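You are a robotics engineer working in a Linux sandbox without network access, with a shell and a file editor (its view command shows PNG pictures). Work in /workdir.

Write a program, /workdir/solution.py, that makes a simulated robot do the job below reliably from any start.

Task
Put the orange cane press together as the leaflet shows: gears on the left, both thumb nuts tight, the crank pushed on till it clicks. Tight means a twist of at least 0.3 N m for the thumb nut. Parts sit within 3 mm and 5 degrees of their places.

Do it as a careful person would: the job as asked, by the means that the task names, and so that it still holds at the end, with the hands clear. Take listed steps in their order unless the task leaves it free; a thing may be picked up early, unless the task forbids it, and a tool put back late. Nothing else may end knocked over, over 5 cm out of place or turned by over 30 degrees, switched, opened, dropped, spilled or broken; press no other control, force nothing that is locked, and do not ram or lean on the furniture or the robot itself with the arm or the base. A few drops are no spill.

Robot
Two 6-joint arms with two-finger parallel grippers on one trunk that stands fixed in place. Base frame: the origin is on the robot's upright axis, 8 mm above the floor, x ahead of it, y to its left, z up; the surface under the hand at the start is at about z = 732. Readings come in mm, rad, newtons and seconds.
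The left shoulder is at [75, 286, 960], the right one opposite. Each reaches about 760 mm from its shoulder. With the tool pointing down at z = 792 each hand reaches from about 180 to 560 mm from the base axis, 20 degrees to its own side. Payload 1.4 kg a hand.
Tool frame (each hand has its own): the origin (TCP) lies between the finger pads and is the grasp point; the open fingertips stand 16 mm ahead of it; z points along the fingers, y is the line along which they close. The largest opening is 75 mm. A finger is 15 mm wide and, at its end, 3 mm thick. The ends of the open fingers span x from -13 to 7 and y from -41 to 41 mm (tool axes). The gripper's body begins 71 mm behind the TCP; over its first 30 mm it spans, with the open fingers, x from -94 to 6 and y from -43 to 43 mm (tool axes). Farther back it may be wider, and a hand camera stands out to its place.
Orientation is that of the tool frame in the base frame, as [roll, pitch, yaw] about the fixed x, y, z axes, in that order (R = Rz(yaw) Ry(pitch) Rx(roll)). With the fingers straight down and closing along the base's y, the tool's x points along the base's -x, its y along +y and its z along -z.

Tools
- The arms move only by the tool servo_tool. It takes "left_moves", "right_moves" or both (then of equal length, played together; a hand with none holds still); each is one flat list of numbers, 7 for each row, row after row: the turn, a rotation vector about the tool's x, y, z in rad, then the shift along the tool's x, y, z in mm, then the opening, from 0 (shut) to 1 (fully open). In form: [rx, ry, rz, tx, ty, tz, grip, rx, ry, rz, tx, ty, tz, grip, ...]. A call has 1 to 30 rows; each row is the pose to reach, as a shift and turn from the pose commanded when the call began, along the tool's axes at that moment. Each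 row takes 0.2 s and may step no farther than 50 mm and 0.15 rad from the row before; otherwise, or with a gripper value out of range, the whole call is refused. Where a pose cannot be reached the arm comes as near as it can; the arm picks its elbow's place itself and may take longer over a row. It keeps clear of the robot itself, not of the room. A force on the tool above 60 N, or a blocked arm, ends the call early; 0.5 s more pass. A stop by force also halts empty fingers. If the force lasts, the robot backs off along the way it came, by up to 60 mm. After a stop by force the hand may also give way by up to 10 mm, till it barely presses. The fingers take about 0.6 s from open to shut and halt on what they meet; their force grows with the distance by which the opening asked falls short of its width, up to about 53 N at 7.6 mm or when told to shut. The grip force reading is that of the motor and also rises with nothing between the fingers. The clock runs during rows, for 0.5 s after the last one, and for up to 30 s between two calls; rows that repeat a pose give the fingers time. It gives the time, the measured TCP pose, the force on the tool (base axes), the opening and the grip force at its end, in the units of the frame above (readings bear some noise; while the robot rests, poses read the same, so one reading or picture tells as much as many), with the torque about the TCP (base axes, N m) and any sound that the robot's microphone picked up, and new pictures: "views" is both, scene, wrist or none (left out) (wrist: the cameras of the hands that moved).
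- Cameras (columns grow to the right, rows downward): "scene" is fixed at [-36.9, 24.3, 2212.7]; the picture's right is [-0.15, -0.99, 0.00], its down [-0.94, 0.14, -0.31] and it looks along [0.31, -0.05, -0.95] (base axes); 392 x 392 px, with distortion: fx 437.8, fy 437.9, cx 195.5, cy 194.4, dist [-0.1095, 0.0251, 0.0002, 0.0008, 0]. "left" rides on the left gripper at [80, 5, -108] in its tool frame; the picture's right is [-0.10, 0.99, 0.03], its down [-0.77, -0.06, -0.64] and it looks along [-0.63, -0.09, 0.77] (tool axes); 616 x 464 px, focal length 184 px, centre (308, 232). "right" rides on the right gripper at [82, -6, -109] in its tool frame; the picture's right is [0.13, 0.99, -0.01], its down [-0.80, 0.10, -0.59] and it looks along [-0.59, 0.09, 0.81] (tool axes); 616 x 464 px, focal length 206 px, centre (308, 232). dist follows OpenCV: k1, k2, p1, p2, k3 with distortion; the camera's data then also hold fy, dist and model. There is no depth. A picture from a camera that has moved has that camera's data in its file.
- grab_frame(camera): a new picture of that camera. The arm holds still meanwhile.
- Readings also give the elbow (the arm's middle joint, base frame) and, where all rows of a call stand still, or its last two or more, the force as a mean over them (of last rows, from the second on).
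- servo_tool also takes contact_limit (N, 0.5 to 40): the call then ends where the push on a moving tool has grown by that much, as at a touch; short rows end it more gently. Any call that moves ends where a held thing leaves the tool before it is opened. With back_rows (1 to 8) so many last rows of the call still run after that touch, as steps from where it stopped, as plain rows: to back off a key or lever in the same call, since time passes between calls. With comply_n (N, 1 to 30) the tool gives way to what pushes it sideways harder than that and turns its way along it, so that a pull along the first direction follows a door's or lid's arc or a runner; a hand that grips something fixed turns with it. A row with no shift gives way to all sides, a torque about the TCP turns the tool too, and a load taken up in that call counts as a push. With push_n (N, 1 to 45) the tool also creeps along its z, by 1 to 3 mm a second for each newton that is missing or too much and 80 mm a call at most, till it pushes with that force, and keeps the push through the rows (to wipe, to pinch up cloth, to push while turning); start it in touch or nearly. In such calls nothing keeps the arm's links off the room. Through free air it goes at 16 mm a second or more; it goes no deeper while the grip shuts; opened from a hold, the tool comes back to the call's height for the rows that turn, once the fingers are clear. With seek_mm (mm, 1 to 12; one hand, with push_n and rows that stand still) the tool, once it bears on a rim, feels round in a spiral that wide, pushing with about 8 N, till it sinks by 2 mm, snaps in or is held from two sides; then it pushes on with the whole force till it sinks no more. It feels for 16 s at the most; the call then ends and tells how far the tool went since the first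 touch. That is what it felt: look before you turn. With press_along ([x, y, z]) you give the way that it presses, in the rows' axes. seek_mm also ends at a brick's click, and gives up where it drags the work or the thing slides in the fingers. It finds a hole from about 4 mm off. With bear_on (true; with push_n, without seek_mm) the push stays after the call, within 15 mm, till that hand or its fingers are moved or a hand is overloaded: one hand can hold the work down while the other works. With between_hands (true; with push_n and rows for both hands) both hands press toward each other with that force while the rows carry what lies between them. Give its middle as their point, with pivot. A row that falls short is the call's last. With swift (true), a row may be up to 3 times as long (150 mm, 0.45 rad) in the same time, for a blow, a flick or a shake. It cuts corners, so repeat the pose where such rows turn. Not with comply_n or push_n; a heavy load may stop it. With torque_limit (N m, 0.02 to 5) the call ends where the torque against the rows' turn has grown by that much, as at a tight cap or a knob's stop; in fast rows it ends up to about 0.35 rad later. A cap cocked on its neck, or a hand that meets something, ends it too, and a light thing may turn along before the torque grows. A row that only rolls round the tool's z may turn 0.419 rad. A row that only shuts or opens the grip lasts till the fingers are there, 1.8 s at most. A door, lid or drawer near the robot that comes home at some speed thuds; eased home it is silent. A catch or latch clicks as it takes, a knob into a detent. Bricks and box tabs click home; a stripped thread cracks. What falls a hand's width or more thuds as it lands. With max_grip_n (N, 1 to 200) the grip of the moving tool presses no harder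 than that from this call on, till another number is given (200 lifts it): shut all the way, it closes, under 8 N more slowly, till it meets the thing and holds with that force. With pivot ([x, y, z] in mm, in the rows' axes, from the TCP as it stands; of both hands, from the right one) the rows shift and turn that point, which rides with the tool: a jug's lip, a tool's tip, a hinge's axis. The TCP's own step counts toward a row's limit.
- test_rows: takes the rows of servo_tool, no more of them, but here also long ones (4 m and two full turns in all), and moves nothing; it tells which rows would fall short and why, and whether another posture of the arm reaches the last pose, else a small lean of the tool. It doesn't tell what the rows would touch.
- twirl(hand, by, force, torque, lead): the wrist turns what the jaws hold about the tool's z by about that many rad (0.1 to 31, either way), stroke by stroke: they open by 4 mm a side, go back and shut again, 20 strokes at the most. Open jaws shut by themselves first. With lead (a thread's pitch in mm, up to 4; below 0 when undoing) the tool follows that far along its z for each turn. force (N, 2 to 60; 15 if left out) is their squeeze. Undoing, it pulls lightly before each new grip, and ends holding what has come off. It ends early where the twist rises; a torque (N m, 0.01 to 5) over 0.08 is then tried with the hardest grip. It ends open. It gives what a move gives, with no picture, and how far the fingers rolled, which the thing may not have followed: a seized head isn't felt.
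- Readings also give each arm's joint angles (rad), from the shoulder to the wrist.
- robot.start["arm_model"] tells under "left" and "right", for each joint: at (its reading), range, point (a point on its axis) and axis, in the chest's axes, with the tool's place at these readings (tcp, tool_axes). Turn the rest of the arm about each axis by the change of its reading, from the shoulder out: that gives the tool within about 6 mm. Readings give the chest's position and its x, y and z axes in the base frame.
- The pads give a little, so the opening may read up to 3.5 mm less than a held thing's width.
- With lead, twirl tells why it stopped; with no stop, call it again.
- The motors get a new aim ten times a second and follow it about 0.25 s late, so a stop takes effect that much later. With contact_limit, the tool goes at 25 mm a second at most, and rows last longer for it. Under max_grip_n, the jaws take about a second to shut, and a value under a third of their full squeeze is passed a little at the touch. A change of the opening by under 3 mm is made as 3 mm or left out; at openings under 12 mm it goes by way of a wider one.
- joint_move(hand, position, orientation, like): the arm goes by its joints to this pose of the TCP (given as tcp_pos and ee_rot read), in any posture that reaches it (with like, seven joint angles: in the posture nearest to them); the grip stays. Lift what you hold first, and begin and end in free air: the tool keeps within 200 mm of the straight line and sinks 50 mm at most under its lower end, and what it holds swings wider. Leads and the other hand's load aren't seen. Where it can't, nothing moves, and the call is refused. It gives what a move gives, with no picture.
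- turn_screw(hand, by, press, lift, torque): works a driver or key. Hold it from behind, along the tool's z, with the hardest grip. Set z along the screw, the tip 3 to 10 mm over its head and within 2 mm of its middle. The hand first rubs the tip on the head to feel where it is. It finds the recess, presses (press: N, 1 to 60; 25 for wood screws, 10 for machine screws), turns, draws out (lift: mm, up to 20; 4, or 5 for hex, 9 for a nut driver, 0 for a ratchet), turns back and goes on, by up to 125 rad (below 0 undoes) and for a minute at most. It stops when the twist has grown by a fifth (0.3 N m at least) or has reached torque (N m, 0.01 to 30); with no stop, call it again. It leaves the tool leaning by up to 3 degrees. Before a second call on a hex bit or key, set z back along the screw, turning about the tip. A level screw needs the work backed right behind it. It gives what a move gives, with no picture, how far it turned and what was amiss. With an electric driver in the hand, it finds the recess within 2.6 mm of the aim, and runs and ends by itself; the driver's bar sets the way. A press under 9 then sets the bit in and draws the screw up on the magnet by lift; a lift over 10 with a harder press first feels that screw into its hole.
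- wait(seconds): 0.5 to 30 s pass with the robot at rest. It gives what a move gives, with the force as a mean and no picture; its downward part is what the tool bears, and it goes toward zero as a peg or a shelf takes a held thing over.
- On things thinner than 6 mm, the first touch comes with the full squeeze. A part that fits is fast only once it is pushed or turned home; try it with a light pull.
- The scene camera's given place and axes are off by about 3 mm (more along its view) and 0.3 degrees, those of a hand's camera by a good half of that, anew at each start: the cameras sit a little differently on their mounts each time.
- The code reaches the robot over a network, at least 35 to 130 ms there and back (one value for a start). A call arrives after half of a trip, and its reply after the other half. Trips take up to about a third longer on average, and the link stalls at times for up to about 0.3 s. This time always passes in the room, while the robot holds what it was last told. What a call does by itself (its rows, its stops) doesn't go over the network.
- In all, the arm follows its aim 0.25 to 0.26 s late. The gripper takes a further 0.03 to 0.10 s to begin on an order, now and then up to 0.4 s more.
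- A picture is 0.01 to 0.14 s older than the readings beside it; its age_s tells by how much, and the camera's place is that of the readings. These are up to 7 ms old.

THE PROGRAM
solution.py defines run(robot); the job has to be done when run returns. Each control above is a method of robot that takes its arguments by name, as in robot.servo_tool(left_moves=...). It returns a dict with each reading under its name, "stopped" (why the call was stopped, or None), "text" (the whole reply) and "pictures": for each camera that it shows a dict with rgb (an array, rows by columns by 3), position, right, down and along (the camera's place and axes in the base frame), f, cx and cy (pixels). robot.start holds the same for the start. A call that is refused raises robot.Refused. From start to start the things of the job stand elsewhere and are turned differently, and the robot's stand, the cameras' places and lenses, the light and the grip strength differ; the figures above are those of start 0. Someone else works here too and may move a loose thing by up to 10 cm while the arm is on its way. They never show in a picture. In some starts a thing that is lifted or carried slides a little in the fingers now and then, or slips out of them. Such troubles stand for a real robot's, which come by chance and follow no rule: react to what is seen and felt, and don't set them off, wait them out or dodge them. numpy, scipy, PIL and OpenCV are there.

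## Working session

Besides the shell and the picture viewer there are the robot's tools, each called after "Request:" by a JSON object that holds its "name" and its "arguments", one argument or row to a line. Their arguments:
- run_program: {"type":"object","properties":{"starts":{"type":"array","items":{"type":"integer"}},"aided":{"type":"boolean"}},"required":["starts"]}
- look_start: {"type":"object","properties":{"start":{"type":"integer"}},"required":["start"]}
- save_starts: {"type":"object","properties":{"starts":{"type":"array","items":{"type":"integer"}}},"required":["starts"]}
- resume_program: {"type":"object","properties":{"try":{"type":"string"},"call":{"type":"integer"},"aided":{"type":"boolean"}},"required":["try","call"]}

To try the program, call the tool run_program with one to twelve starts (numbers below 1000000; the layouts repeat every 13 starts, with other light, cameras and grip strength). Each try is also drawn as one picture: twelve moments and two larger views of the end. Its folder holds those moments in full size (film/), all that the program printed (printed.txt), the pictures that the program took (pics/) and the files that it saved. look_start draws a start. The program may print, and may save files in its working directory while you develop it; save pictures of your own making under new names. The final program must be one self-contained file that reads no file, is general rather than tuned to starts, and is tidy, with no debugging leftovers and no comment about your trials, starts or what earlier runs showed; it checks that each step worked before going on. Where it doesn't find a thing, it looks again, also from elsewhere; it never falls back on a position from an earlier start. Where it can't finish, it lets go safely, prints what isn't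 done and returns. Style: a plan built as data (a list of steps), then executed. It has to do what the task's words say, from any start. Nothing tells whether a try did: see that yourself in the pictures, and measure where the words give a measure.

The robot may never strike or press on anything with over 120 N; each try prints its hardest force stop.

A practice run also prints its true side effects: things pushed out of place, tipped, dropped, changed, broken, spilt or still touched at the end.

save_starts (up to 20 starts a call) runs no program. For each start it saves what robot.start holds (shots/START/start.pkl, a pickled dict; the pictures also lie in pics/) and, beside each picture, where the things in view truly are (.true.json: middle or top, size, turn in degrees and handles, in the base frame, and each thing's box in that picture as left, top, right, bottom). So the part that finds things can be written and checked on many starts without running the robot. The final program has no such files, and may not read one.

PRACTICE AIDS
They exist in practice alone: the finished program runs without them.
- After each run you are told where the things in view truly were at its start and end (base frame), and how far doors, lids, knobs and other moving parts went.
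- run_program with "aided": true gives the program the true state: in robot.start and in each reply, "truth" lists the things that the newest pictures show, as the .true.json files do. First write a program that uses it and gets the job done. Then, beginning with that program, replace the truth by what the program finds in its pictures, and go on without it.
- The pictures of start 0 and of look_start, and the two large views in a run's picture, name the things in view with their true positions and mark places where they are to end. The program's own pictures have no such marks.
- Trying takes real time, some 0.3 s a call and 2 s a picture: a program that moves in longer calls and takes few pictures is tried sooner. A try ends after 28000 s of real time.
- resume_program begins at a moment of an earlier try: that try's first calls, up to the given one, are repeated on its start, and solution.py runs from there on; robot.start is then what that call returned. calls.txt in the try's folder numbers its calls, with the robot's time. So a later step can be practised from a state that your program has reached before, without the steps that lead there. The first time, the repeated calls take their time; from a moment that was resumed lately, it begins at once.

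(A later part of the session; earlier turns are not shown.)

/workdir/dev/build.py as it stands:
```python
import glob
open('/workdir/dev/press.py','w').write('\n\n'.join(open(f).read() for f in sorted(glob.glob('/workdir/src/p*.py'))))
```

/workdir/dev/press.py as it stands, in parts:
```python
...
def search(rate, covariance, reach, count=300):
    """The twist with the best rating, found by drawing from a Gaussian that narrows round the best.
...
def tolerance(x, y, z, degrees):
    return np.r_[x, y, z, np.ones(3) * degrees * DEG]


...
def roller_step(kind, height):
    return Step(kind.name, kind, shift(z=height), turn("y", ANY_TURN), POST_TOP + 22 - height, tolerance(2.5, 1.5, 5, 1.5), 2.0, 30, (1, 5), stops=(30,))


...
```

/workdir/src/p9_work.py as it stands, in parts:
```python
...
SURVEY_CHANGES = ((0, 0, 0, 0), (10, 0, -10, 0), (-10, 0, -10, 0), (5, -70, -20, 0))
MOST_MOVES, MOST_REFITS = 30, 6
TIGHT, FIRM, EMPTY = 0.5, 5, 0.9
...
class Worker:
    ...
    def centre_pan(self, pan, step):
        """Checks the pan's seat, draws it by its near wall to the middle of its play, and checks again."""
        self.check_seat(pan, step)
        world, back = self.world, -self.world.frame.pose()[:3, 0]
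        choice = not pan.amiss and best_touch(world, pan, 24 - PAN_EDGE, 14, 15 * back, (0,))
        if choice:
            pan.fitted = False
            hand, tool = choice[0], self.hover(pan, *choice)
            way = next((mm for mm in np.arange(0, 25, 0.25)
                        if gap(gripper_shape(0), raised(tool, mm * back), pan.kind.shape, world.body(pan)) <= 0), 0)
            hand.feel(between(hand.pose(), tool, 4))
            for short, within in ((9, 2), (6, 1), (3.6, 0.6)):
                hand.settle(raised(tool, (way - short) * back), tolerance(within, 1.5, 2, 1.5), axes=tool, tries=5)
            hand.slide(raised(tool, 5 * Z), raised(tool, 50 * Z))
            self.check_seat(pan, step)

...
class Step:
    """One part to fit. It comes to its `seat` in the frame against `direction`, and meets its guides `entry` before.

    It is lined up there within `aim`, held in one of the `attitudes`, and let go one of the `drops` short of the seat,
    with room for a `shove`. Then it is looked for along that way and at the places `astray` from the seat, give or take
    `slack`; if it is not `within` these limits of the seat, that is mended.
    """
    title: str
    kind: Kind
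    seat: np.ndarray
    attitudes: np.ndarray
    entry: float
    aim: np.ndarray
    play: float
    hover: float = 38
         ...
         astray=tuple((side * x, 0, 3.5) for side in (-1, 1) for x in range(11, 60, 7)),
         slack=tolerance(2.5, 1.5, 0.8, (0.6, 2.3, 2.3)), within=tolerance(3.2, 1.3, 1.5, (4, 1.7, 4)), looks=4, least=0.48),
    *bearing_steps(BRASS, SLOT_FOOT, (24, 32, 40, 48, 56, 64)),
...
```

Request:
{"name": "run_program", "arguments": {
  "starts": [514,523,525,526,527,528,532,534,535],
  "aided": true
}}

```text
start 514: the program ran to its end; ended at 328 s after 126 calls; force stops 0; side effects: none; picture: runs/076_start514/film.png
truly, at the start (base frame, mm): juice pan middle [386.0, 97.0, 745.0], turned -14.0 degrees; brass bearing middle [310.0, -176.0, 745.0], turned 24.0 degrees; brass bearing middle [455.0, 50.0, 745.0], turned 164.0 degrees; white bearing middle [281.0, 274.0, 756.0], turned -137.0 degrees; white bearing middle [309.0, -282.0, 756.0], turned 104.0 degrees; black bearing middle [521.0, 228.0, 750.0], turned 9.0 degrees; black bearing middle [375.0, 289.0, 750.0], turned -45.0 degrees; green gear roller middle [457.0, -378.0, 768.0], turned 23.0 degrees; blue gear roller middle [523.0, -362.0, 768.0], turned 24.0 degrees; top plate middle [558.0, -79.0, 748.0], turned -85.0 degrees; thumb nut middle [358.0, -18.0, 742.0], turned 153.0 degrees; thumb nut middle [272.0, -123.0, 742.0], turned -135.0 degrees; press crank middle [320.0, -399.0, 745.0], turned 171.0 degrees; roller rest middle [490.0, -370.0, 744.0], turned -65.0 degrees
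truly, at the end (base frame, mm): juice pan middle [401.0, -167.0, 757.0], turned -94.0 degrees; brass bearing middle [310.0, -176.0, 745.0], turned 24.0 degrees; brass bearing middle [455.0, 50.0, 745.0], turned 164.0 degrees; white bearing middle [281.0, 274.0, 756.0], turned -137.0 degrees; white bearing middle [309.0, -282.0, 756.0], turned 104.0 degrees; black bearing middle [521.0, 228.0, 750.0], turned 9.0 degrees; black bearing middle [375.0, 289.0, 750.0], turned -45.0 degrees; green gear roller middle [457.0, -378.0, 768.0], turned 23.0 degrees; blue gear roller middle [523.0, -362.0, 768.0], turned 24.0 degrees; top plate middle [558.0, -79.0, 748.0], turned -85.0 degrees; thumb nut middle [272.0, -123.0, 742.0], turned -135.0 degrees; press crank middle [320.0, -399.0, 745.0], turned 171.0 degrees; roller rest middle [490.0, -370.0, 744.0], turned -65.0 degrees

start 523: the program ran to its end; ended at 397 s after 145 calls; force stops 0; side effects: none; picture: runs/076_start523/film.png
truly, at the start (base frame, mm): juice pan middle [394.0, -353.0, 749.0], turned -89.0 degrees; brass bearing middle [683.0, 176.0, 748.0], turned 147.0 degrees; brass bearing middle [315.0, 195.0, 748.0], turned -114.0 degrees; white bearing middle [499.0, 360.0, 760.0], turned 79.0 degrees; white bearing middle [393.0, 287.0, 760.0], turned -175.0 degrees; black bearing middle [621.0, 315.0, 754.0], turned -108.0 degrees; black bearing middle [400.0, 215.0, 754.0], turned -39.0 degrees; green gear roller middle [542.0, -333.0, 770.0], turned -68.0 degrees; blue gear roller middle [596.0, -289.0, 770.0], turned -52.0 degrees; top plate middle [524.0, 78.0, 752.0], turned -25.0 degrees; thumb nut middle [342.0, -91.0, 745.0], turned 83.0 degrees; thumb nut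 middle [384.0, -185.0, 745.0], turned 97.0 degrees; press crank middle [331.0, 56.0, 749.0], turned 37.0 degrees; roller rest middle [569.0, -311.0, 745.0], turned -39.0 degrees; press leaflet middle [840.0, -264.0, 870.0], turned -89.0 degrees
truly, at the end (base frame, mm): juice pan middle [467.0, -95.0, 760.0], turned -87.0 degrees; brass bearing middle [683.0, 176.0, 748.0], turned 147.0 degrees; brass bearing middle [315.0, 195.0, 748.0], turned -114.0 degrees; white bearing middle [499.0, 360.0, 760.0], turned 79.0 degrees; white bearing middle [393.0, 287.0, 760.0], turned -175.0 degrees; black bearing middle [621.0, 315.0, 754.0], turned -108.0 degrees; black bearing middle [400.0, 215.0, 754.0], turned -39.0 degrees; green gear roller middle [542.0, -333.0, 770.0], turned -68.0 degrees; blue gear roller middle [596.0, -289.0, 770.0], turned -52.0 degrees; top plate middle [524.0, 78.0, 752.0], turned -25.0 degrees; thumb nut middle [342.0, -91.0, 745.0], turned 83.0 degrees; thumb nut middle [384.0, -185.0, 745.0], turned 97.0 degrees; press crank middle [331.0, 56.0, 749.0], turned 37.0 degrees; roller rest middle [569.0, -311.0, 745.0], turned -39.0 degrees

start 525: the program ran to its end; ended at 377 s after 155 calls; force stops 0; side effects: none; picture: runs/076_start525/film.png
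truly, at the start (base frame, mm): juice pan middle [380.0, 173.0, 756.0], turned 179.0 degrees; brass bearing middle [378.0, 307.0, 755.0], turned -67.0 degrees; brass bearing middle [283.0, 176.0, 755.0], turned 161.0 degrees; white bearing middle [367.0, 365.0, 768.0], turned 174.0 degrees; white bearing middle [711.0, 255.0, 768.0], turned -74.0 degrees; black bearing middle [478.0, 282.0, 761.0], turned 88.0 degrees; black bearing middle [297.0, 262.0, 761.0], turned 5.0 degrees; green gear roller middle [558.0, -261.0, 779.0], turned -43.0 degrees; blue gear roller middle [619.0, -219.0, 779.0], turned -48.0 degrees; top plate middle [636.0, 133.0, 759.0], turned 65.0 degrees; thumb nut middle [353.0, 18.0, 753.0], turned 94.0 degrees; thumb nut middle [315.0, -142.0, 753.0], turned -105.0 degrees; press crank middle [370.0, -266.0, 756.0], turned 170.0 degrees; roller rest middle [588.0, -240.0, 753.0], turned -44.0 degrees; press leaflet middle [831.0, -233.0, 876.0], turned -79.0 degrees
truly, at the end (base frame, mm): juice pan middle [479.0, -38.0, 769.0], turned 90.0 degrees; brass bearing middle [378.0, 307.0, 755.0], turned -67.0 degrees; brass bearing middle [283.0, 176.0, 755.0], turned 161.0 degrees; white bearing middle [367.0, 365.0, 768.0], turned 174.0 degrees; white bearing middle [711.0, 255.0, 768.0], turned -74.0 degrees; black bearing middle [478.0, 282.0, 761.0], turned 88.0 degrees; black bearing middle [297.0, 262.0, 761.0], turned 5.0 degrees; green gear roller middle [558.0, -261.0, 779.0], turned -43.0 degrees; blue gear roller middle [619.0, -219.0, 779.0], turned -48.0 degrees; top plate middle [636.0, 133.0, 759.0], turned 65.0 degrees; thumb nut middle [353.0, 18.0, 753.0], turned 94.0 degrees; thumb nut middle [315.0, -142.0, 753.0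], turned -105.0 degrees; press crank middle [370.0, -266.0, 756.0], turned 170.0 degrees; roller rest middle [588.0, -240.0, 753.0], turned -44.0 degrees

start 526: the program ran to its end; ended at 318 s after 119 calls; force stops 0; side effects: none; picture: runs/076_start526/film.png
truly, at the start (base frame, mm): juice pan middle [328.0, -7.0, 761.0], turned 1.0 degrees; brass bearing middle [438.0, -123.0, 760.0], turned 162.0 degrees; brass bearing middle [215.0, 49.0, 760.0], turned 63.0 degrees; white bearing middle [459.0, 190.0, 773.0], turned -150.0 degrees; white bearing middle [535.0, 99.0, 773.0], turned -27.0 degrees; black bearing middle [483.0, -219.0, 766.0], turned 139.0 degrees; black bearing middle [386.0, 227.0, 766.0], turned -26.0 degrees; green gear roller middle [672.0, -203.0, 784.0], turned -48.0 degrees; blue gear roller middle [733.0, -167.0, 784.0], turned -50.0 degrees; top plate middle [607.0, 241.0, 764.0], turned 101.0 degrees; thumb nut middle [237.0, 156.0, 758.0], turned -132.0 degrees; thumb nut middle [345.0, 326.0, 758.0], turned 88.0 degrees; press crank middle [579.0, -331.0, 761.0], turned -119.0 degrees; roller rest middle [702.0, -185.0, 758.0], turned -49.0 degrees
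truly, at the end (base frame, mm): juice pan middle [510.0, -38.0, 774.0], turned 133.0 degrees; brass bearing middle [438.0, -123.0, 760.0], turned 162.0 degrees; brass bearing middle [215.0, 49.0, 760.0], turned 63.0 degrees; white bearing middle [459.0, 190.0, 773.0], turned -150.0 degrees; white bearing middle [535.0, 99.0, 773.0], turned -27.0 degrees; black bearing middle [483.0, -219.0, 766.0], turned 139.0 degrees; green gear roller middle [672.0, -203.0, 784.0], turned -48.0 degrees; blue gear roller middle [733.0, -167.0, 784.0], turned -50.0 degrees; top plate middle [607.0, 241.0, 764.0], turned 101.0 degrees; thumb nut middle [237.0, 156.0, 758.0], turned -132.0 degrees; press crank middle [579.0, -331.0, 761.0], turned -119.0 degrees; roller rest middle [702.0, -185.0, 758.0], turned -49.0 degrees; press leaflet middle [938.0, -100.0, 882.0], turned -40.0 degrees

start 527: the program ran to its end; ended at 726 s after 254 calls; force stops 0; side effects: none; picture: runs/076_start527/film.png
truly, at the start (base frame, mm): juice pan middle [386.0, 97.0, 745.0], turned -14.0 degrees; brass bearing middle [310.0, -176.0, 745.0], turned 24.0 degrees; brass bearing middle [455.0, 50.0, 745.0], turned 164.0 degrees; white bearing middle [281.0, 274.0, 756.0], turned -137.0 degrees; white bearing middle [309.0, -282.0, 756.0], turned 104.0 degrees; black bearing middle [521.0, 228.0, 750.0], turned 9.0 degrees; black bearing middle [375.0, 289.0, 750.0], turned -45.0 degrees; green gear roller middle [457.0, -378.0, 768.0], turned 23.0 degrees; blue gear roller middle [523.0, -362.0, 768.0], turned 24.0 degrees; top plate middle [558.0, -79.0, 748.0], turned -85.0 degrees; thumb nut middle [358.0, -18.0, 742.0], turned 153.0 degrees; thumb nut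 middle [272.0, -123.0, 742.0], turned -135.0 degrees; press crank middle [320.0, -399.0, 745.0], turned 171.0 degrees; roller rest middle [490.0, -370.0, 744.0], turned -65.0 degrees
truly, at the end (base frame, mm): juice pan middle [401.0, -166.0, 757.0], turned -94.0 degrees; brass bearing middle [310.0, -176.0, 745.0], turned 24.0 degrees; brass bearing middle [455.0, 50.0, 745.0], turned 164.0 degrees; white bearing middle [281.0, 274.0, 756.0], turned -137.0 degrees; white bearing middle [309.0, -282.0, 756.0], turned 104.0 degrees; black bearing middle [521.0, 228.0, 750.0], turned 9.0 degrees; black bearing middle [375.0, 289.0, 750.0], turned -45.0 degrees; green gear roller middle [457.0, -378.0, 768.0], turned 23.0 degrees; blue gear roller middle [523.0, -362.0, 768.0], turned 24.0 degrees; top plate middle [558.0, -79.0, 748.0], turned -85.0 degrees; thumb nut middle [358.0, -18.0, 742.0], turned 153.0 degrees; thumb nut middle [272.0, -123.0, 742.0], turned -135.0 degrees; press crank middle [320.0, -399.0, 745.0], turned 171.0 degrees; roller rest middle [490.0, -370.0, 744.0], turned -65.0 degrees

start 528: the program ran to its end; ended at 1138 s after 419 calls; force stops 0; side effects: none; picture: runs/076_start528/film.png
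truly, at the start (base frame, mm): juice pan middle [278.0, 196.0, 745.0], turned -96.0 degrees; brass bearing middle [316.0, 488.0, 744.0], turned -47.0 degrees; brass bearing middle [462.0, 275.0, 744.0], turned -85.0 degrees; white bearing middle [387.0, 391.0, 756.0], turned -156.0 degrees; white bearing middle [427.0, 116.0, 756.0], turned -81.0 degrees; black bearing middle [315.0, 40.0, 750.0], turned 46.0 degrees; black bearing middle [481.0, 147.0, 750.0], turned -150.0 degrees; green gear roller middle [474.0, -254.0, 766.0], turned -71.0 degrees; blue gear roller middle [546.0, -240.0, 766.0], turned -68.0 degrees; top plate middle [647.0, 164.0, 748.0], turned -32.0 degrees; thumb nut middle [245.0, 92.0, 742.0], turned -104.0 degrees; thumb nut middle [302.0, -65.0, 742.0], turned -159.0 degrees; press crank middle [281.0, -199.0, 745.0], turned 175.0 degrees; roller rest middle [510.0, -247.0, 742.0], turned -68.0 degrees; press leaflet middle [749.0, -223.0, 866.0], turned -98.0 degrees
truly, at the end (base frame, mm): juice pan middle [420.0, -8.0, 757.0], turned 89.0 degrees; brass bearing middle [316.0, 488.0, 744.0], turned -47.0 degrees; brass bearing middle [462.0, 275.0, 744.0], turned -85.0 degrees; white bearing middle [387.0, 391.0, 756.0], turned -156.0 degrees; white bearing middle [427.0, 116.0, 756.0], turned -81.0 degrees; black bearing middle [315.0, 40.0, 750.0], turned 46.0 degrees; black bearing middle [481.0, 147.0, 750.0], turned -150.0 degrees; green gear roller middle [474.0, -254.0, 766.0], turned -71.0 degrees; blue gear roller middle [546.0, -240.0, 766.0], turned -68.0 degrees; top plate middle [647.0, 164.0, 748.0], turned -32.0 degrees; thumb nut middle [245.0, 92.0, 742.0], turned -104.0 degrees; thumb nut middle [302.0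, -65.0, 742.0], turned -159.0 degrees; press crank middle [281.0, -199.0, 745.0], turned 175.0 degrees; roller rest middle [510.0, -247.0, 742.0], turned -68.0 degrees

start 532: the program ran to its end; ended at 467 s after 175 calls; force stops 0; side effects: none; picture: runs/076_start532/film.png
truly, at the start (base frame, mm): juice pan middle [290.0, -346.0, 743.0], turned 78.0 degrees; brass bearing middle [306.0, -183.0, 742.0], turned 15.0 degrees; brass bearing middle [491.0, 55.0, 742.0], turned 93.0 degrees; white bearing middle [314.0, 219.0, 754.0], turned -26.0 degrees; white bearing middle [540.0, -80.0, 754.0], turned 25.0 degrees; black bearing middle [448.0, 204.0, 748.0], turned 130.0 degrees; black bearing middle [393.0, 249.0, 748.0], turned 15.0 degrees; green gear roller middle [530.0, -293.0, 764.0], turned -93.0 degrees; blue gear roller middle [600.0, -310.0, 764.0], turned -97.0 degrees; top plate middle [709.0, -6.0, 746.0], turned 166.0 degrees; thumb nut middle [320.0, -47.0, 739.0], turned -32.0 degrees; thumb nut middle [534.0, 302.0, 739.0], turned 135.0 degrees; press crank middle [351.0, 99.0, 743.0], turned -165.0 degrees
truly, at the end (base frame, mm): juice pan middle [436.0, -100.0, 755.0], turned -92.0 degrees; brass bearing middle [306.0, -183.0, 742.0], turned 15.0 degrees; brass bearing middle [491.0, 55.0, 742.0], turned 93.0 degrees; white bearing middle [314.0, 219.0, 754.0], turned -26.0 degrees; white bearing middle [540.0, -80.0, 754.0], turned 25.0 degrees; black bearing middle [448.0, 204.0, 748.0], turned 130.0 degrees; black bearing middle [393.0, 249.0, 748.0], turned 15.0 degrees; green gear roller middle [530.0, -293.0, 764.0], turned -93.0 degrees; blue gear roller middle [600.0, -310.0, 764.0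], turned -97.0 degrees; top plate middle [709.0, -6.0, 746.0], turned 166.0 degrees; thumb nut middle [320.0, -47.0, 739.0], turned -32.0 degrees; thumb nut middle [534.0, 302.0, 739.0], turned 135.0 degrees; press crank middle [351.0, 99.0, 743.0], turned -165.0 degrees; roller rest middle [565.0, -301.0, 739.0], turned -93.0 degrees

start 534: the program ran to its end; ended at 492 s after 190 calls; force stops 0; side effects: none; picture: runs/076_start534/film.png
truly, at the start (base frame, mm): juice pan middle [687.0, -39.0, 761.0], turned 59.0 degrees; brass bearing middle [438.0, -263.0, 760.0], turned 131.0 degrees; brass bearing middle [354.0, -107.0, 760.0], turned 117.0 degrees; white bearing middle [315.0, -192.0, 772.0], turned -103.0 degrees; white bearing middle [444.0, 3.0, 772.0], turned 156.0 degrees; black bearing middle [418.0, 110.0, 766.0], turned 58.0 degrees; black bearing middle [520.0, 134.0, 766.0], turned 23.0 degrees; green gear roller middle [510.0, -335.0, 783.0], turned -98.0 degrees; blue gear roller middle [585.0, -341.0, 783.0], turned -116.0 degrees; top plate middle [377.0, -363.0, 764.0], turned -143.0 degrees; thumb nut middle [426.0, 183.0, 758.0], turned 3.0 degrees; thumb nut middle [585.0, 121.0, 758.0], turned 59.0 degrees; press crank middle [326.0, 65.0, 761.0], turned 160.0 degrees; roller rest middle [547.0, -338.0, 759.0], turned -84.0 degrees; press leaflet middle [838.0, -381.0, 882.0], turned -70.0 degrees
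truly, at the end (base frame, mm): juice pan middle [473.0, -135.0, 772.0], turned 93.0 degrees; brass bearing middle [438.0, -263.0, 760.0], turned 131.0 degrees; brass bearing middle [354.0, -107.0, 760.0], turned 117.0 degrees; white bearing middle [315.0, -192.0, 772.0], turned -103.0 degrees; white bearing middle [444.0, 3.0, 772.0], turned 156.0 degrees; black bearing middle [418.0, 110.0, 766.0], turned 58.0 degrees; black bearing middle [520.0, 134.0, 766.0], turned 23.0 degrees; green gear roller middle [510.0, -335.0, 783.0], turned -98.0 degrees; blue gear roller middle [585.0, -341.0, 783.0], turned -116.0 degrees; top plate middle [377.0, -363.0, 764.0], turned -143.0 degrees; thumb nut middle [426.0, 183.0, 758.0], turned 3.0 degrees; thumb nut middle [585.0, 121.0, 758.0], turned 59.0 degrees; press crank middle [326.0, 65.0, 761.0], turned 160.0 degrees; roller rest middle [547.0, -338.0, 759.0], turned -84.0 degrees

start 535: the program ran to its end; ended at 412 s after 160 calls; force stops 0; side effects: none; picture: runs/076_start535/film.png
truly, at the start (base frame, mm): juice pan middle [382.0, -407.0, 744.0], turned -108.0 degrees; brass bearing middle [415.0, -296.0, 743.0], turned 163.0 degrees; brass bearing middle [495.0, 137.0, 743.0], turned 4.0 degrees; white bearing middle [373.0, 272.0, 756.0], turned -101.0 degrees; white bearing middle [528.0, 73.0, 756.0], turned -174.0 degrees; black bearing middle [348.0, -70.0, 749.0], turned -141.0 degrees; black bearing middle [564.0, 244.0, 749.0], turned 117.0 degrees; green gear roller middle [534.0, -355.0, 765.0], turned -161.0 degrees; blue gear roller middle [605.0, -374.0, 765.0], turned -160.0 degrees; top plate middle [672.0, -68.0, 747.0], turned 17.0 degrees; thumb nut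 middle [403.0, -140.0, 741.0], turned 49.0 degrees; thumb nut middle [392.0, 197.0, 741.0], turned -55.0 degrees; press crank middle [383.0, 66.0, 744.0], turned 33.0 degrees; roller rest middle [569.0, -364.0, 740.0], turned -95.0 degrees
truly, at the end (base frame, mm): juice pan middle [497.0, -151.0, 757.0], turned -96.0 degrees; brass bearing middle [415.0, -296.0, 743.0], turned 163.0 degrees; brass bearing middle [495.0, 137.0, 743.0], turned 4.0 degrees; white bearing middle [373.0, 272.0, 756.0], turned -101.0 degrees; white bearing middle [528.0, 73.0, 756.0], turned -174.0 degrees; black bearing middle [348.0, -70.0, 749.0], turned -141.0 degrees; black bearing middle [564.0, 244.0, 749.0], turned 117.0 degrees; green gear roller middle [534.0, -355.0, 765.0], turned -161.0 degrees; blue gear roller middle [605.0, -374.0, 765.0], turned -160.0 degrees; top plate middle [672.0, -68.0, 747.0], turned 17.0 degrees; thumb nut middle [403.0, -140.0, 741.0], turned 49.0 degrees; thumb nut middle [392.0, 197.0, 741.0], turned -55.0 degrees; press crank middle [383.0, 66.0, 744.0], turned 33.0 degrees; roller rest middle [569.0, -364.0, 740.0], turned -95.0 degrees
```

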